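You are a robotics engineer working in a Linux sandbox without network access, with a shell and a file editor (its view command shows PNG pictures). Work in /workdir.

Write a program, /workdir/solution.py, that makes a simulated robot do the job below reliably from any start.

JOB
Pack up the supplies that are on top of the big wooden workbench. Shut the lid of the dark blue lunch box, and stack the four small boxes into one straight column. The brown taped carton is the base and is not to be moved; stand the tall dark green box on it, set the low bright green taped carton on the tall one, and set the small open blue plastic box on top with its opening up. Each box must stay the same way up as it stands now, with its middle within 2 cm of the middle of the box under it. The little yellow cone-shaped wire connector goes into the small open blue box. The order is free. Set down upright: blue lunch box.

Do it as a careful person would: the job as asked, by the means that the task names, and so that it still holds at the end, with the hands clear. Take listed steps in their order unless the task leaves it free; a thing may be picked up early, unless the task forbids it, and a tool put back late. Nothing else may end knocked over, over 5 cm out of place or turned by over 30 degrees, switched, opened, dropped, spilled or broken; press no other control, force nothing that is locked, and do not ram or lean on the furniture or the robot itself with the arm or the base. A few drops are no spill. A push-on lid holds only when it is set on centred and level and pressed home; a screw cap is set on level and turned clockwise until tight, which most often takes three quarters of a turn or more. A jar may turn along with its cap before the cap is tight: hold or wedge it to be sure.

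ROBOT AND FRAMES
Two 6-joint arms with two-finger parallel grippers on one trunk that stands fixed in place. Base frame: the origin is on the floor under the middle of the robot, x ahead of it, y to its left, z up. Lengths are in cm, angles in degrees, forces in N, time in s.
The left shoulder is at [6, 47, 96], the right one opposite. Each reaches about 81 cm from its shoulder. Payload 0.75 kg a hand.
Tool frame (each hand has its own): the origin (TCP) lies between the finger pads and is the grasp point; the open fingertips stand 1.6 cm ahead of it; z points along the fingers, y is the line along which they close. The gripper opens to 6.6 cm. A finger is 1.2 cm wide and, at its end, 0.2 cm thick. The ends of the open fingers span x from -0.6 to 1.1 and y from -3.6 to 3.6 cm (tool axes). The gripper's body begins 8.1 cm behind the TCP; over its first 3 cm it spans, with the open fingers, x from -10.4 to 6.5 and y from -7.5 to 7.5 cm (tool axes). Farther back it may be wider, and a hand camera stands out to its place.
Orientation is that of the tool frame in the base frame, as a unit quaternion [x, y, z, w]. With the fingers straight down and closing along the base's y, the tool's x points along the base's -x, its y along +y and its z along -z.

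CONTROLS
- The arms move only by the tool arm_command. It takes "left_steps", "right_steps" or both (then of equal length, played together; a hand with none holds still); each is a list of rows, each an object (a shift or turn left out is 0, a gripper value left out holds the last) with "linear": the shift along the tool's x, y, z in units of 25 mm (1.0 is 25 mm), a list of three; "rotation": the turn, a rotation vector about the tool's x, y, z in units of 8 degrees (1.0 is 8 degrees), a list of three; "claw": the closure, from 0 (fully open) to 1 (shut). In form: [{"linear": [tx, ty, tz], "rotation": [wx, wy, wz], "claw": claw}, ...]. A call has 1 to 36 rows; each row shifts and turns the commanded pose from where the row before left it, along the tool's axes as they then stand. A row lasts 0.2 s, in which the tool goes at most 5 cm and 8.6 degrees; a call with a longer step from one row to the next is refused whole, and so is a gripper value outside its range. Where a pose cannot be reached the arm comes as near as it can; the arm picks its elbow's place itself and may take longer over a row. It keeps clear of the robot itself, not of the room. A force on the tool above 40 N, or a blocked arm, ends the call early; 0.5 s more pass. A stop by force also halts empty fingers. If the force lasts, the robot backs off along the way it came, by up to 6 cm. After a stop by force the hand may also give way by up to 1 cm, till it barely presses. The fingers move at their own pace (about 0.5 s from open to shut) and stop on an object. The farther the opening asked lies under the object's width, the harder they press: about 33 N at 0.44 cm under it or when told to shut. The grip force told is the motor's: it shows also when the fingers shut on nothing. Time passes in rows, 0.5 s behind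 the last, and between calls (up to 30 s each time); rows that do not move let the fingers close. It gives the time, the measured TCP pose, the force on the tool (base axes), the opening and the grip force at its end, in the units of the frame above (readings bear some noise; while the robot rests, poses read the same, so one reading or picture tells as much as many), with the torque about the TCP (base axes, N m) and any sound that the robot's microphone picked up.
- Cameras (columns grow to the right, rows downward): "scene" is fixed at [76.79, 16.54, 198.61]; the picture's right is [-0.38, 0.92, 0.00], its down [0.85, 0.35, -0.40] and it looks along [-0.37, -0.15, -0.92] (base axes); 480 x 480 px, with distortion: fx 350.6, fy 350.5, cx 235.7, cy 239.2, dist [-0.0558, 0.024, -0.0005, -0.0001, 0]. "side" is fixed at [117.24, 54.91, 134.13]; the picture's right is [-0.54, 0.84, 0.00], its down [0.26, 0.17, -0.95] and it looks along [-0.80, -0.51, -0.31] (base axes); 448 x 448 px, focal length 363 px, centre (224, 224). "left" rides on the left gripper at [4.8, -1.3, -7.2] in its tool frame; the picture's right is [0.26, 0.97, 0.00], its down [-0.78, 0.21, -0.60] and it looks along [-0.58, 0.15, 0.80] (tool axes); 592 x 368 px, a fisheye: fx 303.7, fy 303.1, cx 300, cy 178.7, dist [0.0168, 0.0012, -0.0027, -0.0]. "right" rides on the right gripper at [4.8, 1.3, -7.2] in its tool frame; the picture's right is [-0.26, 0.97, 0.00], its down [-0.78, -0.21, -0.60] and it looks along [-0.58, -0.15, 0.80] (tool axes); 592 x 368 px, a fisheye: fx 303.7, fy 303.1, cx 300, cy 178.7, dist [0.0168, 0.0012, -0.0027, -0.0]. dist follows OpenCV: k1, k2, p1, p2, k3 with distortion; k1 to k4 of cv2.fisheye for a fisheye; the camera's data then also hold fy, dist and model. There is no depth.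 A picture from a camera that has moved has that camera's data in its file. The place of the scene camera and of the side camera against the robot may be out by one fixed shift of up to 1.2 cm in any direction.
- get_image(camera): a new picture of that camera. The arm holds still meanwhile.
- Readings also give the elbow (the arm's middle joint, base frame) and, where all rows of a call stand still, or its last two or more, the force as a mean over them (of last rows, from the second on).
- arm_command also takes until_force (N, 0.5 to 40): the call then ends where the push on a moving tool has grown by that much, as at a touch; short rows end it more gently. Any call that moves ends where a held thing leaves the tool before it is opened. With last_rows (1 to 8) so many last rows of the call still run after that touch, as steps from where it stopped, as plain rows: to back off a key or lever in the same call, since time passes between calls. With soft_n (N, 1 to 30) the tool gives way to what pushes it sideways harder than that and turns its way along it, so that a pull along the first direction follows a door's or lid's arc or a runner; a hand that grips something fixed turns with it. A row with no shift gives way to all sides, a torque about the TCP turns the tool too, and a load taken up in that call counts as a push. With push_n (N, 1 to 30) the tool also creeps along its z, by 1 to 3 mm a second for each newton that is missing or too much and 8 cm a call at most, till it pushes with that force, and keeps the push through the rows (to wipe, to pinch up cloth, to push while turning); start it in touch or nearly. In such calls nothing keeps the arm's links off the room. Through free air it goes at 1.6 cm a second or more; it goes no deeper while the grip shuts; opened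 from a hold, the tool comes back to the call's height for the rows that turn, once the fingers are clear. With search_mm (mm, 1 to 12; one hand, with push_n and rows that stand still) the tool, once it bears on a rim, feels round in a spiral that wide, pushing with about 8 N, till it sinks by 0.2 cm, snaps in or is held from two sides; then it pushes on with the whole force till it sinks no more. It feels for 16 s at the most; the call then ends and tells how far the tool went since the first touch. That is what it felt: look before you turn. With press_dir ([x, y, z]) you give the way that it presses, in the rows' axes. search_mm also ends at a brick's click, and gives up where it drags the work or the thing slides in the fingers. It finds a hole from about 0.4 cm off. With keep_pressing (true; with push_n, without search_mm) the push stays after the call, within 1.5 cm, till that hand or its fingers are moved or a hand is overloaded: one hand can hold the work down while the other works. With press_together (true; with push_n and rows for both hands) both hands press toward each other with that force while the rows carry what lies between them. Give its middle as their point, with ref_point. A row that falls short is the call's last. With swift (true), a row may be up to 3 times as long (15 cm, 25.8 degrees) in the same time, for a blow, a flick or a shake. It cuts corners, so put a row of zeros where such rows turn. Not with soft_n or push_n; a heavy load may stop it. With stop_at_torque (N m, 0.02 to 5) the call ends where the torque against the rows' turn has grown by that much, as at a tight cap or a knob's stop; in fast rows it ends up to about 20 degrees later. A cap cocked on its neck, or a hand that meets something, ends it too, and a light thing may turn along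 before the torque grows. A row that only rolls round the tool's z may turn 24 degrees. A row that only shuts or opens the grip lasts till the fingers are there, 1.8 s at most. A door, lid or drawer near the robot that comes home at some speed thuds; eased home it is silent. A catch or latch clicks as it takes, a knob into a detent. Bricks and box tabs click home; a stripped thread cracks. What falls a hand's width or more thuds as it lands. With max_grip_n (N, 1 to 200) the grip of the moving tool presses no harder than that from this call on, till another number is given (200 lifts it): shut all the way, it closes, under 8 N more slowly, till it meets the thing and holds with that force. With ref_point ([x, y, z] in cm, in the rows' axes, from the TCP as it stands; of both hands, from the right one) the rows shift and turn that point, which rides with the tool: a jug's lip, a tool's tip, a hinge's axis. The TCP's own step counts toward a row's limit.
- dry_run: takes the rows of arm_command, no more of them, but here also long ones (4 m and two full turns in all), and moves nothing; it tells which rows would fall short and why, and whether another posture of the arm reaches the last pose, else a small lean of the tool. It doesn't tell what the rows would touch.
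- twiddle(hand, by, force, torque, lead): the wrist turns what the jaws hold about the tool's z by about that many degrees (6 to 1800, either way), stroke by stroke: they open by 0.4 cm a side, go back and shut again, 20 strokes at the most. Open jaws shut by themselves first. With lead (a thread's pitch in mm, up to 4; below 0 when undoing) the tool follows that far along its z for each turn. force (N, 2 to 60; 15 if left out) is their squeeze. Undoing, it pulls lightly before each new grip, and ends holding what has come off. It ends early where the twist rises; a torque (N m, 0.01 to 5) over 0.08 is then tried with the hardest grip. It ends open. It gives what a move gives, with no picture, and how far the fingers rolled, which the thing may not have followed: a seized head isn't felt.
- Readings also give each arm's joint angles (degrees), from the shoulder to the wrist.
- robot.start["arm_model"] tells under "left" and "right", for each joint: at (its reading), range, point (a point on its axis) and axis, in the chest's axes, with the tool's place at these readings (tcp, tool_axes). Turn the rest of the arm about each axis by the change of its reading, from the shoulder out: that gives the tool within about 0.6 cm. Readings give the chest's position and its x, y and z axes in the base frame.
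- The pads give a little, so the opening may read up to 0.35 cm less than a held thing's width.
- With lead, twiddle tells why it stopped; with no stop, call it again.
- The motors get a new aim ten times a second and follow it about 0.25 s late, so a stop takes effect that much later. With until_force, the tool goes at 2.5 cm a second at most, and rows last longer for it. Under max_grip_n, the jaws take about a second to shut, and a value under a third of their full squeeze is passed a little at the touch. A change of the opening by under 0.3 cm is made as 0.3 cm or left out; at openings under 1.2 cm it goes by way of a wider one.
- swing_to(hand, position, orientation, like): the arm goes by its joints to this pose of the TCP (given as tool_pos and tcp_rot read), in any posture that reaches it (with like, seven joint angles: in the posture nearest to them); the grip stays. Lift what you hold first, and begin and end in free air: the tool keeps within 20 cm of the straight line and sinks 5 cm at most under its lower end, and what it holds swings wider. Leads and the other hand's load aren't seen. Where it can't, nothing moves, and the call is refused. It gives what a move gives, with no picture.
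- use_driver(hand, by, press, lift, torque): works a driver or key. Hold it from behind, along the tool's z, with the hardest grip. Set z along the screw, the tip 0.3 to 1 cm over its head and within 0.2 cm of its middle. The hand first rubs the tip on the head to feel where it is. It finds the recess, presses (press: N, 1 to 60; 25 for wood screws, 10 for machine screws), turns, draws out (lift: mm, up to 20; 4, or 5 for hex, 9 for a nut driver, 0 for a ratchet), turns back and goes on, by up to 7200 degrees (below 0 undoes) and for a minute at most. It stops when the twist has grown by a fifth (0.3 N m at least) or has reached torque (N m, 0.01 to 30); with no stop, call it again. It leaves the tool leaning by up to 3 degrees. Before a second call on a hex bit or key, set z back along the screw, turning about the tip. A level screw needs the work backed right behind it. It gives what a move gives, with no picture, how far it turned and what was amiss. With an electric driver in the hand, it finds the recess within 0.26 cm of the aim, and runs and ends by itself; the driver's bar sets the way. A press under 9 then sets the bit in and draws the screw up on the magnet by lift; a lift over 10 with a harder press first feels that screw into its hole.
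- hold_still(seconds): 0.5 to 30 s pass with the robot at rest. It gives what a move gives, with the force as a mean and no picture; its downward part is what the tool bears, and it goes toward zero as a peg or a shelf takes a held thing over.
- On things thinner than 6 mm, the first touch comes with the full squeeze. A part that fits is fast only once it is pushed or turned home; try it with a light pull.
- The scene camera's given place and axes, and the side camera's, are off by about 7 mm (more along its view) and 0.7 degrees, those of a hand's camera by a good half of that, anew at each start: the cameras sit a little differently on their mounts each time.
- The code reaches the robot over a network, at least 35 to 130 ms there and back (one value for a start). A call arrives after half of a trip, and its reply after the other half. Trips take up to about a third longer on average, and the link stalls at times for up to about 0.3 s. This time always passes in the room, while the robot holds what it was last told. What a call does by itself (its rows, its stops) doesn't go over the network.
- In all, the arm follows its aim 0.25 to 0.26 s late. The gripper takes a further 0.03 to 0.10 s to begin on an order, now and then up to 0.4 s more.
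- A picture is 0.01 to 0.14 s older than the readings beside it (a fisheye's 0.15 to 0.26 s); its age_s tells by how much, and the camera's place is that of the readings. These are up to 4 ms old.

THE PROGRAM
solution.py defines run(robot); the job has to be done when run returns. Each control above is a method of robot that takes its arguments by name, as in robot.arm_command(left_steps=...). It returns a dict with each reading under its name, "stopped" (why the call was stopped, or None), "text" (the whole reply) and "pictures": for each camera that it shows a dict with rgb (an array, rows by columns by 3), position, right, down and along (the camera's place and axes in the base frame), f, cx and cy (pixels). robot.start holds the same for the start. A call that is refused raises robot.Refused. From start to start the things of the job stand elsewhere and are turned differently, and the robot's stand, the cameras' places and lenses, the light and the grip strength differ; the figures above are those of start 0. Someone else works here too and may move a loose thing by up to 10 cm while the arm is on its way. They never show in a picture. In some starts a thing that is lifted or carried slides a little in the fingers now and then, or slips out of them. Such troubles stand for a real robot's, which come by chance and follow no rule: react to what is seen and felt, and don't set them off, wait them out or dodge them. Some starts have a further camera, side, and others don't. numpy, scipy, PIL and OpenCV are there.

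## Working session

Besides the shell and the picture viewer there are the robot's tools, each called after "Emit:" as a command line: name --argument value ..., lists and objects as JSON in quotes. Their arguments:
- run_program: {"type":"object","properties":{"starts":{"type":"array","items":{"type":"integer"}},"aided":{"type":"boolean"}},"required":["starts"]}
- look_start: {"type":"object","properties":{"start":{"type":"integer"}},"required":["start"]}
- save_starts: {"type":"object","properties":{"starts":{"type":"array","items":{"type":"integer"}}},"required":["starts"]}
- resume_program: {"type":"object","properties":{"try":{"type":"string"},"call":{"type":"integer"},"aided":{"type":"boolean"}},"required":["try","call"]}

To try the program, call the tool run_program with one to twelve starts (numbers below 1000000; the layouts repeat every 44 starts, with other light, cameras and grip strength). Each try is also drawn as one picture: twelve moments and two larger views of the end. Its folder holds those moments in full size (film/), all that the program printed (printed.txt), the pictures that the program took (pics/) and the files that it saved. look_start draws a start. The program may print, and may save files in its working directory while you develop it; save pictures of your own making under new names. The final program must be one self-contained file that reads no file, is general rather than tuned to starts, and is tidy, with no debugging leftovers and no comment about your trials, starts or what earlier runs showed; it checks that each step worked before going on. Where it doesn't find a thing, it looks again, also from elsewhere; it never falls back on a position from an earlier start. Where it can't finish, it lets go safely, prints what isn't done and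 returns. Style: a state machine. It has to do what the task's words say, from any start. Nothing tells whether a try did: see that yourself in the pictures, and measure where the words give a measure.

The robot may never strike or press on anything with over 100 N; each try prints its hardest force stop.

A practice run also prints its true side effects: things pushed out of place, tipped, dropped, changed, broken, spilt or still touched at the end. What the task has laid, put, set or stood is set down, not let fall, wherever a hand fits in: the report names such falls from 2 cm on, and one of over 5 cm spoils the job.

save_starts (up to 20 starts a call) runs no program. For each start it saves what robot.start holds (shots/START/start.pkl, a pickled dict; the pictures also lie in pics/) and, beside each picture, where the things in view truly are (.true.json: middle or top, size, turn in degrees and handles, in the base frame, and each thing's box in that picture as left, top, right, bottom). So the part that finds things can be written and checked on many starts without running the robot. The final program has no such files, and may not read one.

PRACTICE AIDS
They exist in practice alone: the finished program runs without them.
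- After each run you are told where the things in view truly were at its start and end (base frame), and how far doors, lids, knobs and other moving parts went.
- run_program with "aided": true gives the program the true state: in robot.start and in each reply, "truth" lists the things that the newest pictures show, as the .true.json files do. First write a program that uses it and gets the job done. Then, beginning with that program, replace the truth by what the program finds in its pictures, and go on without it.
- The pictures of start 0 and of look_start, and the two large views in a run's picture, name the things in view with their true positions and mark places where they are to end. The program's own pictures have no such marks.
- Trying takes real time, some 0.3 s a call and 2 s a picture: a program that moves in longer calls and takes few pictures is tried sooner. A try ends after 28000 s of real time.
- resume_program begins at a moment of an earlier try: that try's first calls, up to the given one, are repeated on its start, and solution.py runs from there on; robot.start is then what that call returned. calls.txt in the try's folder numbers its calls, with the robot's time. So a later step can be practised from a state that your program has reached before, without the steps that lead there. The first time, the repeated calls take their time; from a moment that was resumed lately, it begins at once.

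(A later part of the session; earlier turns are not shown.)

```bash
cd /workdir; sed -n 900,1400p solution.py
```

```text
            self.extra_lag += 0.6 * np.clip(miss, -0.8, 0.8) * [ways > 0, ways < 0]
            self.aim_known &= np.abs(miss).max() < 2

    def persist(self, path_from_here, pace, touching=False):
        """Follow a path and go on after a stop, the more often if it may be due to friction."""
        path = path_from_here()
        for tries in itertools.count(1):
            try:
                return self.follow(path, pace, touching)
            except Stopped:
                self.stretched = min(max(self.stretched, self.joints[2] + 6), 80)
                if tries >= (12 if self.joints[2] < 66 else 3):
                    raise
            distances = norm(path[:-1] - self.joints)
            rest = np.r_[[self.joints], path[distances.argmin() + 1:]]
            path = rest if distances.min() < 8 else path_from_here()

    def line(self, goals):
        """The joints along the straight ways from pose to pose."""
        path = [self.joints]
        for goal in np.reshape(goals, (-1, 4, 4)):
            begin = self.pose_at(path[-1])
            move = between(begin, goal)
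            count = int(max(norm(move[:3]), norm(move[3:]) / 3)) + 1
            for share in np.arange(1, count + 1) / count:
                pose = shifted(twist(move * share, begin[:3, 3]) @ begin, -self.origin)
                path.append(joints_near(path[-1] + self.error[:6], pose, 0.15) - self.error[:6])
        if not allowed(path[-1]):
            raise Trouble(f"the {self.side} arm cannot reach that far")

    def slide(self, goal, pace=1.0, within=0.3):
        """Go straight to a pose, and make up for what the joints fall short of it."""
        for _ in range(3):
            self.persist(lambda: self.line(goal), pace)
            if norm(between(self.pose, goal)[:3]) < within:
                return
        if norm(between(self.pose, goal)[:3]) > within + 0.7:
            raise Trouble(f"something holds up the {self.side} arm")

    def touch_down(self, goal, above=0.0, below=2.0, step=0.4):
        """Sink from above a pose to below it, until something holds the hand up by more than a step."""
        for height in above - np.arange(step, above + below + step, step):
            self.persist(lambda: self.line(self.raised(goal, height)), 0.6, touching=True)
            if self.pose[2, 3] > goal[2, 3] + height + step + 0.05:
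                return
        raise Trouble(f"the {self.side} hand meets nothing under it")

    def press(self, force):
        """Bear down with about this force, by aiming the soft joints beyond where they are."""
        give = COMPLIANCE * np.degrees(-force / 100) * jacobian(self.joints)[2]
        self.swing(self.joints + give - self.lag(self.joints, np.clip(4 * give, -1, 1)))

    def set_opening(self, opening, **options):
        self.send([{"claw": float(np.clip(1 - opening / WIDE_OPEN, 0, 1))}, REST], **options)


# ------------------------------------------------------------------------------------ things

@dataclass(eq=False)
class Thing:
    """A thing of the job: its colours, the force to grip it with, its weight in kg, and its pose."""
    name: str
    shape: Shape
    paints: list
    squeeze: float = 0.0
    weight: float = 0.0
    pose: np.ndarray = None

    @property
    def size(self):
        return self.shape.size

    @property
    def middle(self):
        return self.pose[:3, 3]

    def fills(self, opening):
        """Whether fingers that stop at this opening have the thing between them."""
        return self.size[1] - 0.9 < opening < max(self.size[1] + 0.45, 2.6)

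    def stood_under(self, pose, level=BENCH):
        """Its pose when it stands upright on a level under this pose."""
        return pose_of(np.r_[pose[:2, 3], level + self.size[2] / 2], turn(2, heading(pose[:3, 0])))

    def corners(self, pose=None):
        return carry(self.pose if pose is None else pose, grid(*np.outer(self.size, [-0.5, 0.5])))

    def balls(self):
        """Points all over its surface, in its own frame."""
        points = grid(*[np.linspace(-length, length, int(length / 2.4) + 2) / 2 for length in self.size])
        points = points[(np.abs(points) > self.size / 2 - 0.01).any(-1)]
        return np.c_[points, np.zeros(len(points))]


class World:
    """The arms, and the things of the job where they are believed to be."""

    def __init__(self, robot):
        self.arms = [Arm(robot, side) for side in ("left", "right")]
        self.base = Thing("brown carton", taped_carton((11, 7, 6), Paint.BROWN, Paint.BROWN_SIDE, 2.42, 2.75),
                          [Paint.BROWN, Paint.TAPE])
        self.tall_box = Thing("tall dark green box", plain_box((8.5, 6, 15), Paint.GLOSSY_DARK, 0.2),
                              [Paint.DARK], squeeze=25, weight=0.35)
        self.low_box = Thing("bright green carton",
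                             taped_carton((9, 5, 4), Paint.GREEN, Paint.GREEN_SIDE, 2.45, 1.83),
                             [Paint.GREEN], squeeze=20, weight=0.15)
        self.open_box = Thing("open blue box", plain_box((9.5, 5.7, 7), Paint.GLOSSY_BLUE, 0.25, 0.27),
                              [Paint.BLUE], squeeze=15, weight=0.05)
        self.connector = Thing("wire connector", winged_cone(), [Paint.YELLOW], squeeze=10)
        self.lunch_box = Thing("lunch box", lunch_box(LID_OPEN), [Paint.NAVY])
        self.boxes = [self.base, self.tall_box, self.low_box, self.open_box]
        self.front = np.inf  # the least x at which the bench is known to bear things
        self.lid_angle = LID_OPEN
        self.latched = self.stowed = False
        self.setbacks = 0  # failures since the job last got further

    def whims(self, count):
        """Random costs that make a choice come out differently after it has failed."""
        return RANDOM.uniform(0, 0.6 * self.setbacks, count)

    def other(self, arm):
        return self.arms[arm is self.arms[0]]

    def under(self, box):
        return self.boxes[self.boxes.index(box) - 1]

    def offset(self, box):
        """How far a box is from where it belongs on the one under it."""
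        support = self.under(box)
        return box.middle - support.middle - Z * (support.size[2] + box.size[2]) / 2

    @property
    def pile(self):
        """The base and the boxes that are somewhere above it."""
        return [self.base] + [box for box in self.boxes[1:] if box in self.placed()
                              and box.middle[2] > BENCH + box.size[2] / 2 + 2]

    @property
    def column(self):
        """The boxes that stand well on one another, from the base up.

        One that is yet to be built on is held to a closer limit, as it is still easy to set right.
        """
        def stands_well(box):
            limit = 1.15 if box is self.pile[-1] and box is not self.open_box else 1.65
            return box in self.pile and self.base.pose is not None and norm(self.offset(box)) < limit

        return [self.base, *itertools.takewhile(stands_well, self.boxes[1:])]

    def settle(self, thing):
        """Believe a thing that has left the fingers to stand upright on what is under it."""
        top = [box for box in self.pile if box is not thing][-1]
        x, y, z = thing.middle - top.middle
        on_top = thing in self.boxes and z > top.size[2] / 2 and np.hypot(x, y) < 3.5
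        thing.pose = thing.stood_under(thing.pose, top.middle[2] + top.size[2] / 2 if on_top else BENCH)

    def set_lid(self, angle):
        self.lid_angle, self.lunch_box.shape = angle, lunch_box(angle)

    def standing(self):
        """The things that are neither in a hand nor put away."""
        things = [self.lunch_box] + self.boxes + [self.connector] * (not self.stowed)
        return [thing for thing in things if all(arm.load is not thing for arm in self.arms)]

    def placed(self):
        return [thing for thing in self.standing() if thing.pose is not None]

    def blocks(self, *without):
        things = [thing for thing in self.placed() if thing not in without]
        blocks = [(thing.pose, thing.size) for thing in things]
        if self.lunch_box in things:
            blocks.append((self.lunch_box.pose @ lid_pose(self.lid_angle) @ pose_of(Z * LID_THICKNESS / 2),
                           np.r_[LUNCH_BOX_SIZE[:2] + [1, 0], LID_THICKNESS]))
        return blocks

    def obstacles(self, *without):
        """The blocks, and one more for whatever lies on the bench behind the things of the job."""
        return self.blocks(*without) + [(pose_of((CLUTTER_X + 20, 0, BENCH)), np.array([40, 200, 14]))]


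def sound(fit):
    """Whether a fit can be trusted. Blur takes the more colour from a thing the smaller it shows."""
    fill = fit.fill * (1 + 4 / np.sqrt(fit.area + 10))
    least_fill = 0.35 if fit.outline > 0.8 and fit.area > 2000 else 0.52
    return fit.shown > 0.15 and fill > least_fill and fit.outline > 0.45 and fill * fit.outline > 0.32


def quality(fit):
    return fit.fill * fit.outline


class Eyes:
    """Takes the pictures and keeps the world in step with them."""

    STANDING_DOUBTS = [0.7, 0.7, 0.15, 0.5, 0.5, 4], [1.8, 1.8, 0.3, 1, 1, 12]
    HELD_DOUBTS = [0.8, 0.8, 0.8, 3, 3, 3], [1.8, 0.9, 2.2, 3, 14, 3]  # it slides only along the pads

    def __init__(self, robot, world):
        self.robot, self.world = robot, world
        self.calibrated = set()
        self.tips_seen, self.bench_seen = defaultdict(list), defaultdict(list)

    def picture(self, camera):
        """A new picture. Its colours are judged by how the bench has shown in this camera so far."""
        view = View(self.robot.get_image(camera=camera)["pictures"][camera], camera)
        self.bench_seen[camera].append(view.bench_colours())
        colours = np.vstack([WOOD, *self.bench_seen[camera]])
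        lit = colours[:, 2] > np.percentile(colours[:, 2], 85) - 0.35
        view.match_paints(np.median(colours[lit], axis=0))
        return view

    def arms_in(self, view):
        """What the arms hide in a view: their balls, grown to close the gaps between them."""
        arms = [arm for arm in self.world.arms if arm.side != view.camera]
        return np.concatenate([arm.balls_at(arm.joints) for arm in arms]) + [0, 0, 0, 1.0]

    def hand_view(self, arm):
        """A picture by the hand's camera, with the fingers masked."""
        view = self.picture(arm.side)
        arm.read_tool(view.pose @ inverse(arm.given_mount))  # an arm at rest may creep
        view.pose = arm.pose @ arm.mount
        pixels = view.pixels(carry(inverse(arm.mount), finger_edges(arm.opening, 6))).astype(np.int32)
        for step, side in itertools.product(range(5), range(2)):
            cv2.fillConvexPoly(view.open, cv2.convexHull(np.vstack(pixels[step:step + 2, :, side])), 0)
        view.open = cv2.erode(view.open, np.ones((11, 11)))
        return view

    def calibrate(self, arm):
        """Try to find how an empty hand's camera sits on its mount from where it shows the fingertips.

        A fit that is not clear in itself counts only if an earlier one bears it out.
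        """
        arm.set_opening(0, max_grip_n=10)
        shut = self.picture(arm.side)
        arm.set_opening(WIDE_OPEN)
        view = self.picture(arm.side)
        view.mark_fingers(shut)
        view.pose = arm.given_mount
        fit = Fit(view, fingertips(arm.opening), np.eye(4), np.zeros(6),
                  np.diag([0.45, 0.45, 0.45, 0.3, 0.3, 0.3]), arm.given_mount[:3, 3]).solve()
        tips = view.pixels(carry(inverse(fit.camera), fit.shape.points))
        borne_out = any(norm(tips - earlier).max() < 2.5 for earlier in self.tips_seen[arm])
        if quality(fit) > 0.5:
            self.tips_seen[arm].append(tips)
            if borne_out or (fit.outline > 0.94 and fit.fill > 0.76):
                arm.mount = fit.camera
                self.calibrated.add(arm)
        return arm in self.calibrated

    @staticmethod
    def blobs(view, thing, count=3):
        """The places on the bench where a patch of the thing's colour and size shows best."""
        places = grid(*[np.arange(*ends, 0.5) for ends in WORK_AREA], [BENCH + thing.size[2] * 0.7])
        points = carry(inverse(view.pose), places)
        width = thing.size[:2].mean()
        blur = width * view.focal[0] / np.percentile(norm(points), 25) / 4
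        match = view.matches[thing.paints].max(0) * view.open
        peaks = cv2.GaussianBlur(match, (0, 0), blur) - cv2.GaussianBlur(match, (0, 0), 2.5 * blur)
        scores = view.sample(peaks, view.pixels(points).reshape(-1, 4, 2)).ravel()
        while count and scores.max() > 0.08:
            best = places[scores.argmax()]
            yield np.r_[best[:2], BENCH + thing.size[2] / 2]
            scores[norm(places - best) < 0.7 * width + 1] = 0
            count -= 1

    def find(self, view, thing, balls):
        """Search the whole bench for a thing; the fit, or None."""
        spread, fits = 0.12 * thing.size[:2].mean() + 0.2, []
        for place in self.blobs(view, thing):
            fits += [Fit(view, thing.shape, pose_of(place, turn(2, yaw)), [spread, spread, 0, 0, 0, 20],
                         blocks=self.world.blocks(thing), balls=balls).sketch() for yaw in (0, 60, -60)]
            fits = [fit for fit in fits
                    if sound(fit) and fit.shown > 0.4 and fit.outline > 0.5 and not fit.is_grey()]
            if any(quality(fit) > 0.6 for fit in fits):
                break
        return max(fits, key=quality, default=None)

    def locate(self, view, thing, balls, insist):
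        """Look for a thing where it is believed to be, then elsewhere; whether it is accounted for.

        A thing whose place is hidden counts as there, unless we insist on seeing it.
        After repeated failures the whole bench is searched for a clearly better match.
        """
        for doubt in () if thing.pose is None else (0.7, 2.0):
            fit = Fit(view, thing.shape, thing.pose, [doubt, doubt, 0, 0, 0, 7 * doubt],
                      blocks=self.world.blocks(thing), balls=balls).judge()
            if fit.shown < 0.5 and not insist:
                return True
            fit = fit.sketch()
            if sound(fit):
                doubted = self.world.setbacks > 1 and thing not in self.world.pile[1:]
                rival = doubted and self.find(view, thing, balls)
                if rival and rival.merit() > fit.merit() + 0.3:
                    thing.pose = rival.pose
                elif doubt * norm(fit.state) > 1.1:
                    thing.pose = fit.pose
                return True
        fit = self.find(view, thing, balls)
        if fit:
            thing.pose = fit.pose
        return fit is not None

    def read_lid(self, view, balls):
        """Tell from the lunch box's silhouette how far its lid stands open."""
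        box = self.world.lunch_box
        fits = {angle: Fit(view, lunch_box(angle), box.pose, [1, 1, 0, 0, 0, 5],
                           blocks=self.world.blocks(box), balls=balls).sketch()
                for angle in (0, 80, LID_OPEN)}
        self.world.set_lid(max(fits, key=lambda angle: fits[angle].excess(Paint.NAVY)))

    def survey(self, view, things, insist_on=()):
        """Bring the places of these things up to date; those that are missing."""
        world, balls = self.world, self.arms_in(view)
        if world.lunch_box in things and world.lunch_box.pose is not None and not world.latched:
            self.read_lid(view, balls)
        things = sorted(things, key=lambda thing: 0 if thing.pose is None else -thing.middle[2])
        missing = [thing for thing in things if thing not in world.pile[:-1]
                   and not self.locate(view, thing, balls, thing in insist_on)]
        corners = [thing.corners() for thing in things if thing not in missing]
        world.front = min([world.front] + [points[:, 0].min() - 0.5 for points in corners])
        return missing

    def holds_connector(self, view):
        """Whether yellow shows through the open box's mouth, in its blue shade."""
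        box = self.world.open_box
        pose = Fit(view, box.shape, box.pose, [0.7, 0.7, 0, 0, 0, 5]).sketch().pose
        mouth = grid(*[cells(length - 1, 0.2) for length in box.size[:2]], [box.size[2] / 2])
        pixels = view.pixels(carry(inverse(view.pose) @ pose, mouth))
        _, green, blue = view.sample(view.rgb * view.open[..., None], pixels[None])[0].T
        return (blue < 0.9 * green - 1).sum() > 3

    def sight(self, arm, thing):
        """Fit a thing in the hand camera's picture and learn from it where the hand truly is."""
        if arm not in self.calibrated and not self.calibrate(arm):
            return False
        view, camera_doubt = self.hand_view(arm), arm.camera_doubt()
        blocks = self.world.blocks(thing) + [(hand.pose @ hand.grip, hand.load.size)
                                             for hand in self.world.arms if hand.load]

        def fit_of(shape, turn_doubt=1):
            return Fit(view, shape, thing.pose, [0.1, 0.1, 0, 0, 0, turn_doubt], camera_doubt,
                       arm.pose[:3, 3], blocks, self.arms_in(view)).solve()

        fit = fit_of(thing.shape)
        if thing is self.world.connector and fit.outline < 0.75:
            lying = {yaw: fit_of(winged_cone(yaw), 15) for yaw in range(0, 360, 45)}
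            yaw = max(lying, key=lambda yaw: lying[yaw].merit())
            yaw += heading((inverse(thing.pose) @ lying[yaw].pose)[:3, 0])
            fit = max(fit, fit_of(winged_cone()), fit_of(winged_cone(yaw)),
                      key=lambda fit: fit.merit() + 3 * fit.fill)
        if not sound(fit) or norm(fit.state) > 5.5:
            return False
        thing.pose, thing.shape = fit.pose, fit.shape
        arm.correct(fit.camera @ inverse(arm.mount), camera_doubt @ fit.covariance[-6:, -6:] @ camera_doubt.T)
        return True

    def measure(self, view, box, guess):
        """A box's pose by a hand's camera whose place is known, or None.

        The wider doubt is used only where it explains the picture clearly better.
        """
        doubt, wider_doubt = self.STANDING_DOUBTS if box in self.world.standing() else self.HELD_DOUBTS

        def fit_with(doubt):
            return Fit(view, box.shape, guess, doubt, blocks=self.world.blocks(box),
                       balls=self.arms_in(view)).solve()

        fit = fit_with(doubt)
        if not sound(fit) or fit.outline < 0.88:
            wider = fit_with(wider_doubt)
            if not sound(fit) or wider.merit() > fit.merit() + 0.12:
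                fit = wider
        return fit.pose if sound(fit) else None

    def gauge(self, arm, box, believed):
        """Where a box is, by one picture of this hand's camera and by what was believed.

        The picture tells little about distance, so that is mostly kept unless the box has moved.
        """
        view = self.hand_view(arm)
        seen = self.measure(view, box, believed)
        if seen is None:
            raise Trouble(f"the {box.name} does not show where it should be")
        ray = believed[:3, 3] - view.pose[:3, 3]
        along = np.outer(ray, ray) / (ray @ ray)
        miss = between(believed, seen)
        if norm(miss[:3] - along @ miss[:3]) < 1.5 and norm(miss[:3]) < 2.5 and norm(miss[3:]) < 8:
            miss = np.r_[miss[:3] - 0.65 * along @ miss[:3], 0.35 * miss[3:] + 0.65 * along @ miss[3:]]
        return twist(miss, believed[:3, 3]) @ believed


# ---------------------------------------------------------------------------------- planning

EITHER_END = pose_of(axes=turn(2, [0, 180]))


def gaps(balls, blocks):
    """The least distance of each set of balls from the blocks."""
    gap = np.full(balls.shape[:-2], 50.0)
    for pose, size in blocks:
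        out = np.abs((balls[..., :3] - pose[:3, 3]) @ pose[:3, :3]) - size / 2
        distances = norm(np.maximum(out, 0)) + np.minimum(out.max(-1), 0) - balls[..., 3]
        gap = np.minimum(gap, distances.min(-1))
    return gap


def heights(balls):
    return (balls[..., 2] - balls[..., 3]).min(-1) - BENCH


def strain(joints):
    """The cost of postures that are stretched, folded or near the wrist's dead point."""
    elbow, wrist = joints[..., 2], np.abs(joints[..., 4])
    cost = (4 * ramp(elbow, 60, 28) ** 2 + 10 * ramp(elbow, 43, 28) ** 2 + 3 * ramp(elbow, 135, 165) ** 2
            + 0.5 * ramp(wrist, 14, 4) + 0.5 * ramp(wrist, 70, 120))
    return np.where(allowed(joints), cost, np.inf)


def posture_costs(arm, poses, blocks, opening=WIDE_OPEN, room=2.5, least=0.25):
    """The cost of putting the tool at each of these poses: `room` around it is ample."""
    joints = arm.joints_at(poses)
    costs = strain(joints)
    reached = np.isfinite(costs)
    balls = arm.balls_at(joints[reached], opening)
    gap = np.minimum(gaps(balls, blocks), heights(balls) + np.minimum(1.5 * heights(balls), 1.2))
    costs[reached] += np.where(gap > least, 4 * ramp(gap, room, least) ** 2, np.inf)
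    return costs


def pitched(yaw, pitch):
    """The tool's axes when it points along yaw, dipped by pitch, with its camera underneath."""
    return turn(2, yaw) @ turn(1, 90 + np.asarray(pitch))


def backed(poses, distance):
    return poses @ pose_of(-np.multiply.outer(distance, Z))


@dataclass
class Grasps:
    """Ways to grip a thing: the tool's poses in the thing's frame, how far back along its fingers
    the hand is clear of the thing, and their costs; the opening, and the weight to be borne."""
    poses: np.ndarray
    gates: np.ndarray
    costs: np.ndarray
    opening: float
    weight: float = 0.0

    def __getitem__(self, index):
        return Grasps(self.poses[index], self.gates[index], self.costs[index], self.opening, self.weight)

    def overload(self, arm, places):
        """Per place of the thing and per grasp, from 0 to 1 as the shoulder nears its limit."""
        joints = arm.joints_at(places[..., None, :, :] @ self.poses)
        return np.nan_to_num(ramp(burden(joints, self.weight), STRENGTH - 0.07, STRENGTH + 0.01))

    def access(self, arm, places, blocks):
        """Per place of the thing and per grasp, the cost of going in, lifting and backing out."""
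        tools = places[..., None, :, :] @ self.poses
        costs = np.array([posture_costs(arm, poses, blocks, self.opening) for poses in
                          (tools, arm.raised(tools, 2), backed(tools, self.gates / 2),
                           backed(tools, self.gates + 1))])
        return costs.max(0) + 0.3 * costs.mean(0) + self.overload(arm, places)


def box_grasps(box, off_centre_cost):
    """Grips across the box's width near its top, from its near end or from above."""
    length, _, height = box.size
    depths = (2.5, 4) if height > 10 else (1.5, 2.8) if height > 5 else (1.1, 1.7)
    backs = np.linspace(-1, 1, 7) * (length / 2 - 0.9)
    pitch, back, depth = grid(np.r_[12:40:4, 40:91:10], backs, depths).T
    poses = pose_of(np.c_[-back, 0 * back, height / 2 - depth], pitched(0, pitch))
    slope = np.radians(pitch)
    past_end, past_top = (length / 2 - back + 1.8) / (np.cos(slope) + 1e-6), (depth + 1.8) / np.sin(slope)
    gates = 1.8 + np.minimum(past_end, past_top)
    costs = off_centre_cost * (back / 3) ** 2 + 0.2 * (depth == depths[0]) + 0.5 * (back < 0)
    body = carry_balls(poses, hand_balls(WIDE_OPEN)[24:])
    clear = ((back >= 0) | (pitch >= 50)) & (gaps(body, [(np.eye(4), box.size)]) > 1)
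    clear &= heights(body) + BENCH + height / 2 > 0.15
    return Grasps(poses, gates, costs, WIDE_OPEN, box.weight)[clear]


def connector_grasps():
    """Grips from any side, with the fingertips just above the bench."""
    yaw, pitch = grid(np.arange(0, 360, 15), np.arange(40, 91, 10)).T
    poses = pose_of(axes=pitched(yaw, pitch))
    poses = shifted(poses, -poses[:, :3, :3] @ (FINGERTIP - 0.7 * Z) - 0.1 * Z)
    on_wings = np.sin(np.radians(yaw)) ** 2
    costs = 0.4 * on_wings + 1.5 * on_wings ** 3 + 0.01 * np.abs(pitch - 70)
    return Grasps(poses, np.full(len(yaw), 5.0), costs, 4.0)


def drop_poses(box, away):
    """Tool poses, in the open box's frame, with the fingertips in it; and their costs.

    The hand leans from the heading `away` in that frame, or from the nearer end of the box.
    The fingers go no deeper than half way, as they widen and would wedge in it.
    """
    end = away - wrap(away, 180)
    way, tilt, roll, along, depth = grid(np.linspace(end, away, 3), np.arange(0, 46, 7.5), [-90, 0, 90],
```

View /workdir/runs/067_start279/film.png

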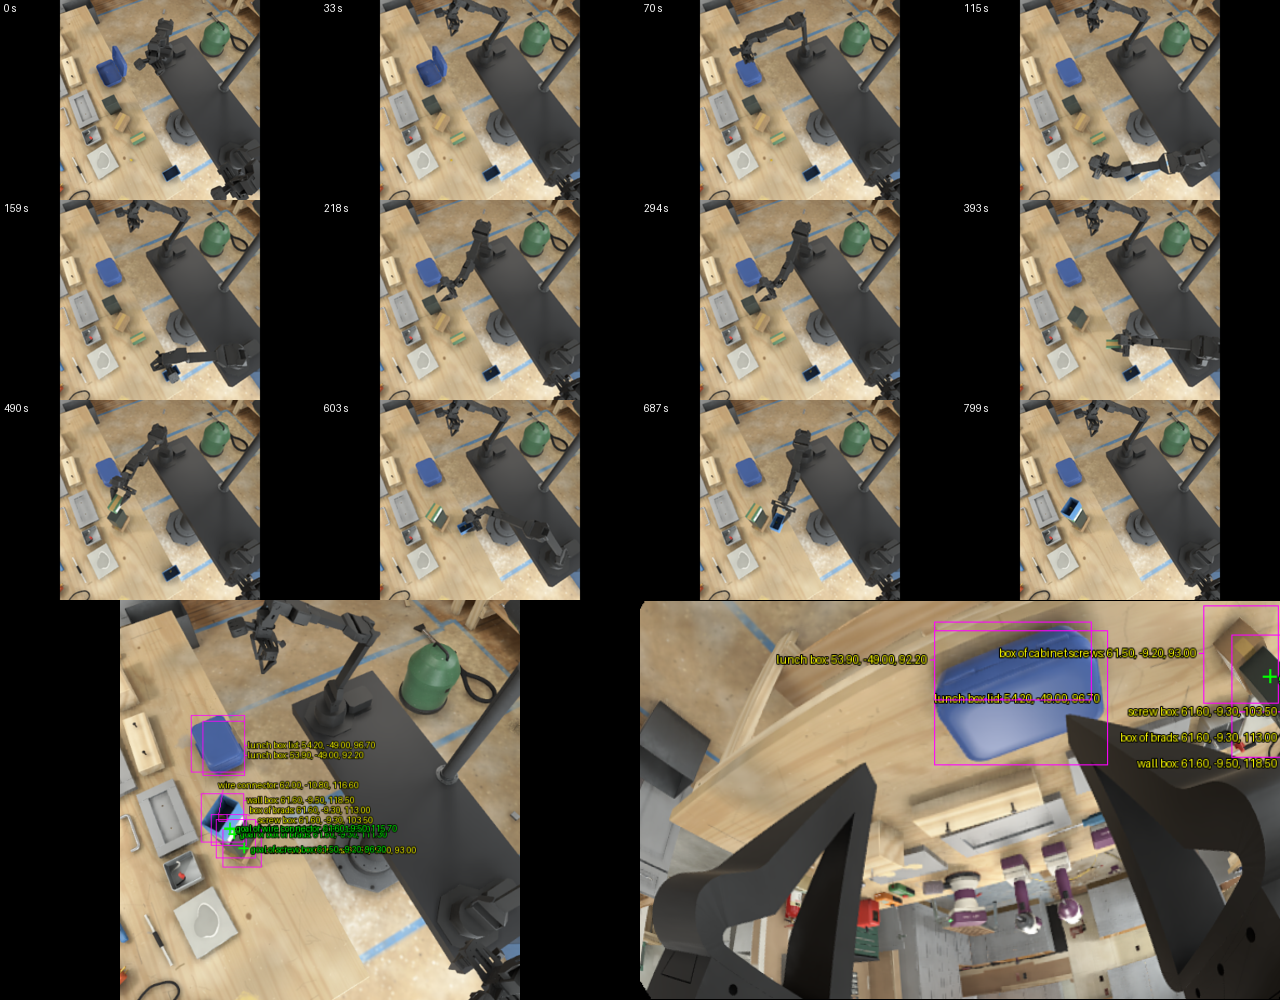

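```bash
cd /workdir; sed -n 1400,1850p solution.py
```

```text
    way, tilt, roll, along, depth = grid(np.linspace(end, away, 3), np.arange(0, 46, 7.5), [-90, 0, 90],
                                         np.arange(-1, 3.1, 0.5), np.arange(2.6, 3.7, 0.5)).T
    axes = pitched(way, 90 - tilt) @ turn(2, roll + way - end)
    tips = np.outer(along, turn(2, end) @ X) + np.outer(box.size[2] / 2 - depth, Z)
    poses = pose_of(tips - axes @ FINGERTIP, axes)
    points = carry(poses, finger_edges(RELEASE_OPENING + 0.5, 26)[:, :2].reshape(-1, 3))
    room = np.maximum((box.size[:2] / 2 - 0.27 - np.abs(points[..., :2])).min(-1),
                      points[..., 2] - box.size[2] / 2).min(-1)
    fall = depth.max() - depth
    costs = 1.5 * ramp(room, 0.9, 0.3) + 2 * fall + 3 * fall ** 2
    return Grasps(poses, depth + 1.8, costs, RELEASE_OPENING)[room > 0.3]


def pulling_touches(box, side):
    """Two ways to draw a box towards one of its long sides with one finger's pad: hooked behind
    the other side, or laid on the top. With each comes how far to aim below it."""
    _, width, height = box.size / 2
    for opening, offsets, depth, press, pitches, rolls in (
            (WIDE_OPEN, [-width - 0.6, -width - 1.1], 1.2, 0.0, np.arange(40, 66, 5), np.arange(0, 41, 10)),
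            (3.6, [width - 1.0], -0.3, 2.8, [30], [75])):
        yaws, backs = np.arange(0, 71, 7.5), [0, 1.5, 2.5, 3.4]
        yaw, pitch, roll, back, offset = grid(yaws, pitches, rolls, backs, offsets).T
        axes = pitched(-side * yaw, pitch) @ turn(2, -side * roll)
        tips = np.c_[-back, side * offset, np.full_like(back, height - depth)]
        poses = pose_of(tips - axes @ (FINGERTIP - side * Y * opening / 2), axes)
        points = np.pad(finger_edges(opening, 26).reshape(-1, 3), ((0, 0), (0, 1)))
        room = gaps(carry_balls(poses, np.r_[points, hand_balls(opening)]), [(np.eye(4), box.size)])
        gates = 1.8 + (depth + 1.8) / np.sin(np.radians(pitch))
        costs = ramp(room, 0.6, 0.2) + press * (1 + 0.1 * back)
        yield Grasps(poses, gates, costs, opening)[room > 0.15], press


def easing_shift(world, arm, box):
    """The shift along the bench that brings a gripped box near enough for the shoulder to lift it."""
    slant, length = grid(np.arange(-60, 61, 15), np.arange(0, 8.1, 0.5)).T
    shifts = turn(2, heading(arm.shoulder - box.middle) + slant) @ X * length[:, None]
    tools, blocks = shifted(arm.pose, shifts), world.obstacles(box)
    lanes = shifted(box.pose, np.multiply.outer([0.3, 0.6, 1], shifts))
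    gap = gaps(carry_balls(lanes, box.balls()), blocks).min(0)
    free = (gap >= min(gap[0], 1.2)) & (box.corners(lanes[-1])[..., 0].min(-1) > world.front)
    excess = np.maximum(burden(arm.joints_at(tools), box.weight) - STRENGTH + 0.04, 0)
    costs = 150 * excess + 0.3 * length + 0.3 * posture_costs(arm, tools, blocks, arm.opening)
    return shifts[np.where(free & np.isfinite(costs), costs, np.inf).argmin()]


def lid_arc(world, arm):
    """The poses in which the shut fingers push the lid over from behind, and their cost."""
    box = world.lunch_box
    angles = np.r_[LID_OPEN, np.arange(LID_OPEN, 19, -5), 5]
    touches = np.outer(3.2 + 2 * ramp(angles, 70, 20), X) + LID_THICKNESS * Z
    tips = carry(box.pose @ lid_pose(angles), touches[:, None])[:, 0]
    tips[0] -= 3.5 * box.pose[:3, 0]
    tips[-2, :2] = tips[-1, :2]
    facing = heading(box.pose[:3, 0])
    radial = wrap(heading(box.middle - arm.shoulder) - facing)
    yaw, first, last = grid([0, np.clip(radial, -20, 20)], [25, 35, 45], [55, 65, 75]).T[..., None]
    axes = pitched(facing + yaw, last + (first - last) * ramp(angles, 20, LID_OPEN))
    poses = pose_of(tips - axes @ FINGERTIP, axes)
    costs = posture_costs(arm, poses, world.obstacles(box), 0).max(-1)
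    costs += (np.abs(first - 35) + np.abs(last - 75))[:, 0] / 50
    return poses[costs.argmin()], costs.min()


@dataclass
class Transfer:
    """One arm takes a thing from where it stands, with one grasp, to the column or the bench.

    With `press` the thing is not gripped but pulled along the bench.
    """
    cost: float
    arm: Arm
    thing: Thing
    start: np.ndarray
    grasp: Grasps
    place: np.ndarray = None
    support: Thing = None
    press: float = None
    joints_at_grip: np.ndarray = None


def cheapest(options):
    return min(options, key=lambda option: option.cost)


class Planner:
    """Chooses the next transfer. A layout maps things to poses, which may be still to come."""

    DETOUR = 2.5
    USUAL_FETCH = 4.5
    TIGHT = 9.0
    HOPELESS = 20.0
    PULL_LENGTH = 6.5

    def __init__(self, world, unstacking=False):
        self.world = world
        self.fixed = world.obstacles(*world.boxes, world.connector)
        self.layout = {thing: thing.pose for thing in world.placed() if thing is not world.lunch_box}
        self.pending = [box for box in world.boxes
                        if box not in world.column or (unstacking and box is world.pile[-1])]
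        self.grasps = {box: box_grasps(box, 0.4 if box is world.open_box else 1.2) for box in self.pending}
        for grasps in self.grasps.values():
            grasps.costs += world.whims(len(grasps.costs))

    def blocks(self, layout, *without):
        return self.fixed + [(pose, thing.size) for thing, pose in layout.items() if thing not in without]

    def ahead(self, layout, box):
        """The layout when it is this box's turn to go on to the column."""
        layout = dict(layout)
        for earlier in self.pending[:self.pending.index(box)]:
            support = self.world.under(earlier)
            layout[earlier] = shifted(layout[support], Z * (support.size[2] + earlier.size[2]) / 2)
        return layout

    def take(self, arm, box, layout):
        """The box's pose with either end towards the hand, and the cost of each grasp on each."""
        ends = layout[box] @ EITHER_END
        return ends, self.grasps[box].access(arm, ends, self.blocks(layout, box)) + self.grasps[box].costs

    def put(self, arm, box):
        """The box's poses on the column in every heading, and the cost of each grasp at each."""
        layout, support = self.ahead(self.layout, box), self.world.under(box)
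        yaws = np.arange(0, 360, 7.5)
        places = layout[support] @ pose_of(Z * (support.size[2] + box.size[2]) / 2, turn(2, yaws))
        grasps = self.grasps[box]
        costs = grasps.access(arm, places, self.blocks(layout, box)) + 5 * grasps.overload(arm, places) ** 4
        return places, costs + 0.5 * np.abs(np.sin(np.radians(yaws)))[:, None]

    def stack(self, arm, box):
        """This arm's best transfer of a box straight to the column."""
        (ends, take), (places, put) = self.take(arm, box, self.layout), self.put(arm, box)
        costs = take.min(0) + put.min(0)
        best = costs.argmin()
        return Transfer(costs[best], arm, box, ends[take[:, best].argmin()], self.grasps[box][best],
                        places[put[:, best].argmin()], self.world.under(box))

    def drop(self, arm, layout):
        """How the arm best reaches into the open box, and the cost."""
        box = self.world.open_box
        drops = drop_poses(box, heading(layout[box][:3, 3] - arm.shoulder) - heading(layout[box][:3, 0]))
        blocks = self.blocks(layout, box, self.world.connector)
        costs = drops.costs + 0.5 * drops.access(arm, layout[box], blocks)
        return drops[costs.argmin()], costs.min()

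    def fetch(self, layout):
        """The best transfer of the connector to the open box."""
        connector, grasps, options = self.world.connector, connector_grasps(), []
        for arm in self.world.arms:
            costs = grasps.access(arm, layout[connector], self.blocks(layout, connector)) + grasps.costs
            if np.isfinite(costs.min()):
                costs += self.drop(arm, layout)[1]
            options.append(Transfer(costs.min(), arm, connector, layout[connector], grasps[costs.argmin()]))
        return cheapest(options)

    def fetches(self, layout):
        """The connector's transfer before each of the boxes that are still to be stacked."""
        return [self.fetch(self.ahead(layout, box)) for box in self.pending]

    def grip_cost(self, box, layout):
        """How hard a box will be to grip when its turn comes."""
        later = self.ahead(layout, box)
        return min(self.HOPELESS, *[self.take(arm, box, later)[1].min() for arm in self.world.arms])

    def pull(self, layout):
        """The best way to draw the low box, which the base can hem in, out sideways."""
        box = self.world.low_box
        blocks, best = self.blocks(layout, box), Transfer(np.inf, None, box, None, None)
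        for slant, end, side in itertools.product((0, -45, 45), layout[box] @ EITHER_END, (-1, 1)):
            if slant and best.cost < self.TIGHT:
                break
            way = shifted(end, np.outer([0, 0.5, 1], side * self.PULL_LENGTH * turn(2, slant) @ end[:3, 1]))
            gap = gaps(carry_balls(way, box.balls()), blocks)
            if gap[1:].min() < min(gap[0], 1.5) - 0.5 or box.corners(way[-1])[:, 0].min() < self.world.front:
                continue
            after = self.grip_cost(box, {**layout, box: way[-1]})
            for arm, (touches, press) in itertools.product(self.world.arms, pulling_touches(box, side)):
                costs = touches.access(arm, way, blocks).max(0) + touches.costs + 0.1 * after
                costs += self.world.whims(len(costs))
                if costs.min() < best.cost:
                    best = Transfer(costs.min(), arm, box, end, touches[costs.argmin()], way[-1], press=press)
        return best

    def hindrances(self, layout):
        """How hard each thing will be to get at when its turn comes."""
        world, costs = self.world, {box: self.grip_cost(box, layout) for box in self.pending}
        if costs.get(world.low_box, 0) > self.TIGHT:
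            costs[world.low_box] = min(costs[world.low_box], self.TIGHT + 0.5 * self.pull(layout).cost)
        if world.connector in layout:
            excess = cheapest(self.fetches(layout)).cost - self.USUAL_FETCH
            costs[world.connector] = np.clip(excess, 0, self.HOPELESS)
        return costs

    def free_spots(self, box):
        """Poses on the bench among the things of the job, in every heading, and their costs."""
        front = self.world.front
        x, y, yaw = grid(np.arange(front + 3, CLUTTER_X - 8, 2.5), np.arange(-45, 46, 3.0),
                         np.arange(0, 360, 15.0)).T
        spots = pose_of(np.c_[x, y, np.full_like(x, BENCH + box.size[2] / 2)], turn(2, yaw))
        spots = spots.reshape(-1, 24, 4, 4)
        foot = carry_balls(spots, box.balls()[box.balls()[:, 2] < 0.01 - box.size[2] / 2] + [0, 0, 1, 0])
        gap = gaps(foot, self.blocks(self.layout, box))
        return spots, np.where((foot[..., 0].min(-1) > front) & (gap > 2), 2 * ramp(gap, 5, 2), np.inf)

    def by_spot(self, arm, box, spots, blocks, costs):
        """For each spot, the best of the grasps with these costs elsewhere, and its whole cost."""
        chosen = np.argsort(costs)[:24]
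        chosen = chosen[costs[chosen] <= costs.min() + 2]
        table = np.full(spots.shape[:2] + (len(chosen),), np.inf)
        if np.isfinite(costs.min()):
            radial = heading(spots[..., :3, 3] - arm.shoulder)
            facing = np.abs(wrap(heading(spots[..., :3, 0]) - radial)) < 110
            table[facing] = self.grasps[box][chosen].access(arm, spots[facing], blocks) + costs[chosen]
        return chosen[table.argmin(-1)], table.min(-1)

    def set_aside(self, box, limit=np.inf):
        """The best transfer of a box to a spot on the bench from which it can go on, or None.

        Its cost takes in the way on to the column and what the other things are hindered by then.
        """
        spots, costs = self.free_spots(box)
        spots[np.isinf(costs)] = np.nan
        later = self.blocks(self.ahead(self.layout, box), box)
        onward = np.min([self.by_spot(arm, box, spots, later, self.put(arm, box)[1].min(0)
                                      + self.grasps[box].costs)[1] for arm in self.world.arms], axis=0)
        costs += np.minimum(onward, np.roll(onward, 12, 1)) + self.DETOUR
        transfer = None
        for arm in self.world.arms:
            ends, take = self.take(arm, box, self.layout)
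            grasps, totals = self.by_spot(arm, box, spots, self.blocks(self.layout, box), take.min(0))
            totals += costs
            for _ in range(10):
                best = np.unravel_index(totals.argmin(), totals.shape)
                if totals[best] >= limit:
                    break
                hindrances = self.hindrances({**self.layout, box: spots[best]})
                cost = totals[best] + sum(hindrances.values()) - hindrances[box]
                if cost < limit:
                    limit, end = cost, ends[take[:, grasps[best]].argmin()]
                    transfer = Transfer(cost, arm, box, end, self.grasps[box][grasps[best]], spots[best])
                totals[norm(spots[..., :2, 3] - spots[best][:2, 3]) < 7] = np.inf
        return transfer

    def hems_in(self, top, box):
        """Whether a box could be both taken and put in its place, were the top box out of its way."""
        layout = {thing: pose for thing, pose in self.layout.items() if thing is not top}
        costs = [(self.take(arm, box, layout)[1].min(), self.put(arm, box)[1].min())
                 for arm in self.world.arms]
        return np.isfinite(costs).any(0).all()

    def clear_top(self):
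        top = self.world.pile[-1]
        transfer = Planner(self.world, unstacking=True).set_aside(top)
        if transfer is None:
            raise Trouble(f"no arm can take the {top.name} off the column")
        return transfer

    def next_transfer(self):
        """The connector or the next box, unless it pays to move some box on the bench first."""
        arms, first, top = self.world.arms, self.pending[0], self.world.pile[-1]
        if top in self.pending[1:]:
            return self.clear_top()
        fetches = self.fetches(self.layout) if self.world.connector in self.layout else []
        fetch_now = fetches and fetches[0].cost < cheapest(fetches).cost + 0.5
        if fetch_now and fetches[0].cost < self.USUAL_FETCH + self.DETOUR:
            return fetches[0]
        direct = cheapest(self.stack(arm, first) for arm in arms)
        hindrances = self.hindrances(self.layout)
        transfer, gain = fetches[0] if fetch_now else direct, 0
        for box in self.pending:
            least = min((self.put(arm, box)[1] + self.grasps[box].costs).min() for arm in arms)
            own = min(direct.cost, 2 * self.HOPELESS) if box is first else least + hindrances[box]
            cost = own + sum(hindrances.values()) - hindrances[box]
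            detour = self.set_aside(box, cost - gain) if cost - gain > least + self.DETOUR else None
            if detour:
                transfer, gain = detour, cost - detour.cost
        low_box = self.world.low_box
        if not gain and self.TIGHT < hindrances.get(low_box, 0) < self.grip_cost(low_box, self.layout):
            return self.pull(self.layout)
        if np.isfinite(transfer.cost):
            return transfer
        if top is self.world.base or not self.hems_in(top, first):
            raise Trouble(f"no arm can take the {first.name} to the column")
        return self.clear_top()


def levelled(arm, path):
    """The path with its wrist joints bent so that the load stays upright between the ends."""
    def tilts(joints):
        return (arm.pose_at(joints) @ arm.grip)[..., :2, 2]

    wanted = np.linspace(tilts(path[0]), tilts(path[-1]), len(path))
    path = path.copy()
    for _ in range(4):
        misses = wanted - tilts(path)
        slopes = (tilts(path[:, None] + 0.01 * np.eye(6)[3:]) - tilts(path)[:, None]) / 0.01
        square = np.swapaxes(slopes, 1, 2) @ slopes + 2e-5 * np.eye(2)
        path[:, 3:] += np.clip((slopes @ np.linalg.solve(square, misses[..., None]))[..., 0], -15, 15)
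    upright = norm(wanted - tilts(path)).max() < 0.15 and np.abs(np.diff(path, axis=0)).max() < 9
    return path if upright else None


class Router:
    """Finds a path of joints for one arm, clear of the things, the bench and the other arm."""

    CARRYING_HEIGHTS = 3.5, 8, 11, 19

    def __init__(self, world, arm, room):
        self.arm, self.room, self.front = arm, room, world.front
        self.blocks = world.obstacles() + world.other(arm).blocks()
        self.load = None if arm.load is None else carry_balls(arm.grip, arm.load.balls())
        self.upright = arm.load in world.boxes

    def clearances(self, joints):
        balls = self.arm.balls_at(joints)
        if self.load is None:
            return np.minimum(gaps(balls, self.blocks), heights(balls))
        balls = np.concatenate([balls, carry_balls(self.arm.pose_at(joints), self.load)], -2)
        return np.minimum(gaps(balls, self.blocks), 1.8 * heights(balls))

    def through(self, *stops):
        """The path through these joints, or None if it comes too near something or asks too much."""
        path = [stops[0][None]]
        for start, end in zip(stops[:-1], stops[1:]):
            path.append(np.linspace(start, end, int(np.abs(end - start).max() / 2) + 2)[1:])
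        path = np.concatenate(path)
        path = levelled(self.arm, path) if self.upright else path
        if path is None or not allowed(path[len(path) // 8 + 1:]).all():
            return None
        burdens = burden(path, self.arm.weight)
        if burdens.max() > max(STRENGTH, burdens[0], burdens[-1]):
            return None
        gone = np.r_[0, np.cumsum(norm(np.diff(self.arm.pose_at(path)[:, :3, 3], axis=0)))]
        clearances = self.clearances(path)
        needed = np.minimum(clearances[0] + 0.12 * gone, clearances[-1] + 0.12 * (gone[-1] - gone)) - 0.3
        return path if (clearances > np.minimum(needed, self.room)).all() else None

    def low_ways(self, start, goal):
        """Stops that keep the load low over the bench and raise it late, the safest first."""
        arm, floor = self.arm, BENCH + self.arm.load.size[2] / 2
        first, last = arm.pose_at(np.array([start, goal])) @ arm.grip
        spots = grid(np.arange(self.front + 3, CLUTTER_X - 5, 3.5), np.arange(-49, 50, 3.5))
        spots = np.r_[[first[:2, 3], last[:2, 3]], spots]
        spot, share = grid(np.arange(len(spots)), [0, 0.5, 1]).T
        turned = twist(np.outer(share, between(first, last) * [0, 0, 0, 1, 1, 1]), first[:3, 3]) @ first
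        like = np.where([[True], [False], [False]], start, (start + np.outer(share, goal - start))[:, None])
        least, ways = min(self.room, *self.clearances(np.array([start, goal]))), []
        for height in self.CARRYING_HEIGHTS:
            places = np.c_[spots[spot.astype(int)], np.full(len(spot), floor + height)]
            feet = pose_of(places, turned[:, :3, :3])
            rises = np.array([floor + height - first[2, 3], last[2, 3] - floor - height])
            rises[rises < 1.5] = 0
            loads = np.stack(np.broadcast_arrays(
                first, shifted(first, rises[0] * Z), feet, shifted(feet, rises[1] * Z), last), 1)
            stops = nearest_wrist(arm.joints_at(loads[:, 1:-1] @ inverse(arm.grip)), like)
            costs = self.risks(loads[..., :3, 3] - floor * Z) + strain(stops).sum(-1)
            legs = np.diff(stops, axis=1, append=np.broadcast_to(goal, (len(spot), 1, 6)))
            costs += np.abs(legs).max(-1).sum(-1) / 50
            best = np.argsort(costs)[:np.isfinite(costs).sum()]
            best = best[self.clearances(stops[best]).min(-1) > least - 0.3][:40]
            ways += zip(costs[best], stops[best])
        return [stops for _, stops in sorted(ways, key=lambda way: way[0])]

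    def risks(self, corners):
        """The harm if the load were to fall, summed along straight ways from corner to corner."""
        x, _, fall = np.moveaxis(np.linspace(corners[:, :-1], corners[:, 1:], 6), -1, 0)
        harm = 0.05 + ramp(fall, 3, 14) + 2 * ramp(x - self.front - 0.3 * fall, 3, -1)
        return (harm.mean(0) * norm(np.diff(corners, axis=1))).sum(-1)

    def stops_near(self, joints):
        """Postures a little above and behind one, the nearest first."""
        pose = self.arm.pose_at(joints)
        inward = (self.arm.shoulder - pose[:3, 3]) * [1, 1, 0]
        moves = [up * Z + back * way for up in (0, 5, 11, 19, 28) for back in (0, 6, 14, 24)
                 for way in (-pose[:3, 2], inward / norm(inward)) if up or back]
        stops = nearest_wrist(self.arm.joints_at(shifted(pose, np.array(sorted(moves, key=norm)))), joints)
        stops = stops[allowed(stops) & (stops[:, 2] > min(joints[2], 42))]
        return [stop for stop in stops if self.clearances(stop) > self.room]

    def ways(self, start, goal):
        """Lists of stops between two postures, in the order in which to try them."""
        if self.load is not None:
            yield from self.low_ways(start, goal)
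        yield []
        firsts = [stop for stop in self.stops_near(start) if self.through(start, stop) is not None]
        lasts = [stop for stop in self.stops_near(goal) if self.through(stop, goal) is not None]
        ways = [[stop] for stop in firsts + lasts] + list(itertools.product(firsts, lasts))
        ways.sort(key=lambda way: norm(np.diff([start, *way, goal], axis=0)[:, :3]).sum())
        yield from ways[:60] + ways[60::max(len(ways) // 120, 1)]
        if not self.upright:
            yield from ([first, self.arm.home, last] for first in firsts[::4] for last in lasts[::4])

    def route(self, goal):
        paths = (self.through(self.arm.joints, *way, goal) for way in self.ways(self.arm.joints, goal))
        return next((path for path in paths if path is not None), None)


def nearest_wrist(joints, like):
    """Of the wrist's two postures, the one nearer to `like` that leaves room to move."""
    other = flipped(joints)
    nearer = (norm(other - like) < norm(joints - like)) & (np.abs(other[..., [3, 5]]).max(-1) < 130)
    return np.where((nearer & allowed(other))[..., None], other, joints)


def viewpoints(world, arm, sights, distance, elevation, room, facing=None):
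    """Poses from which the hand's camera sees the things at the given poses, the best first.

    `distance`, `elevation` and the heading `facing` are what is liked, not what must be.
    """
    points = np.concatenate([thing.corners(pose) * 0.8 + pose[:3, 3] * 0.2 for thing, pose in sights])
    target = (points.min(0) + points.max(0)) / 2
    radial = heading(target - arm.shoulder)
    yaw, slope, far, above = grid(radial + np.arange(-48, 49, 12), np.arange(-5, 76, 8),
                                  distance * np.array([0.8, 1, 1.2, 1.5, 1.9]), [0, 8, 18]).T
    spread = np.degrees(np.arctan(np.ptp(points[:, 2]) * 0.62 / far))
    angle = np.radians(np.maximum(spread + 9, 15) + above)
    axes = pitched(yaw, slope + np.degrees(angle))
    ray = np.c_[-np.sin(angle), -0.13 * np.sign(arm.mount[1, 3]) * np.sin(angle), np.cos(angle)]
    poses = pose_of(target - (axes @ (arm.mount[:3, 3] + ray * far[:, None])[..., None])[..., 0], axes)
    other = world.other(arm)
    costs = posture_costs(arm, poses, world.obstacles() + other.blocks() + [
        (pose, thing.size) for thing, pose in sights], room=room * 1.5, least=room)
    costs += 3 * np.abs(np.log(far / distance)) + np.abs(slope - elevation) / 25 + above / 40
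    costs += np.abs(wrap(yaw - (radial if facing is None else facing))) / 60
    costs += world.whims(len(costs))
    best = np.argsort(costs)[:150]
    best = best[np.isfinite(costs[best])]
    blocks, balls = world.blocks(*[thing for thing, _ in sights]), other.balls_at(other.joints)
    eyes = (poses[best] @ arm.mount)[:, :3, 3]
    hidden = [hidden_behind(eye, points, blocks, balls).mean() for eye in eyes]
    return poses[best[np.argsort(costs[best] + 6 * np.array(hidden))]]


# ------------------------------------------------------------------------------------ skills

class Skills:
    """The single acts that the job is made of. Each checks itself and raises Trouble if it fails."""

    def __init__(self, world, eyes):
        self.world, self.eyes = world, eyes

    def travel(self, arm, goals, room=3.5):
        """Go to the first of these postures that a clear path leads to."""
        def first_path():
            for router in (Router(self.world, arm, room * share) for share in (1, 0.5)):
                for path in (router.route(goal) for goal in goals if allowed(goal)):
                    if path is not None:
                        return path
            raise Trouble(f"no clear way for the {arm.side} arm")

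        arm.persist(first_path, 2.0 if arm.load else 4.0)
```

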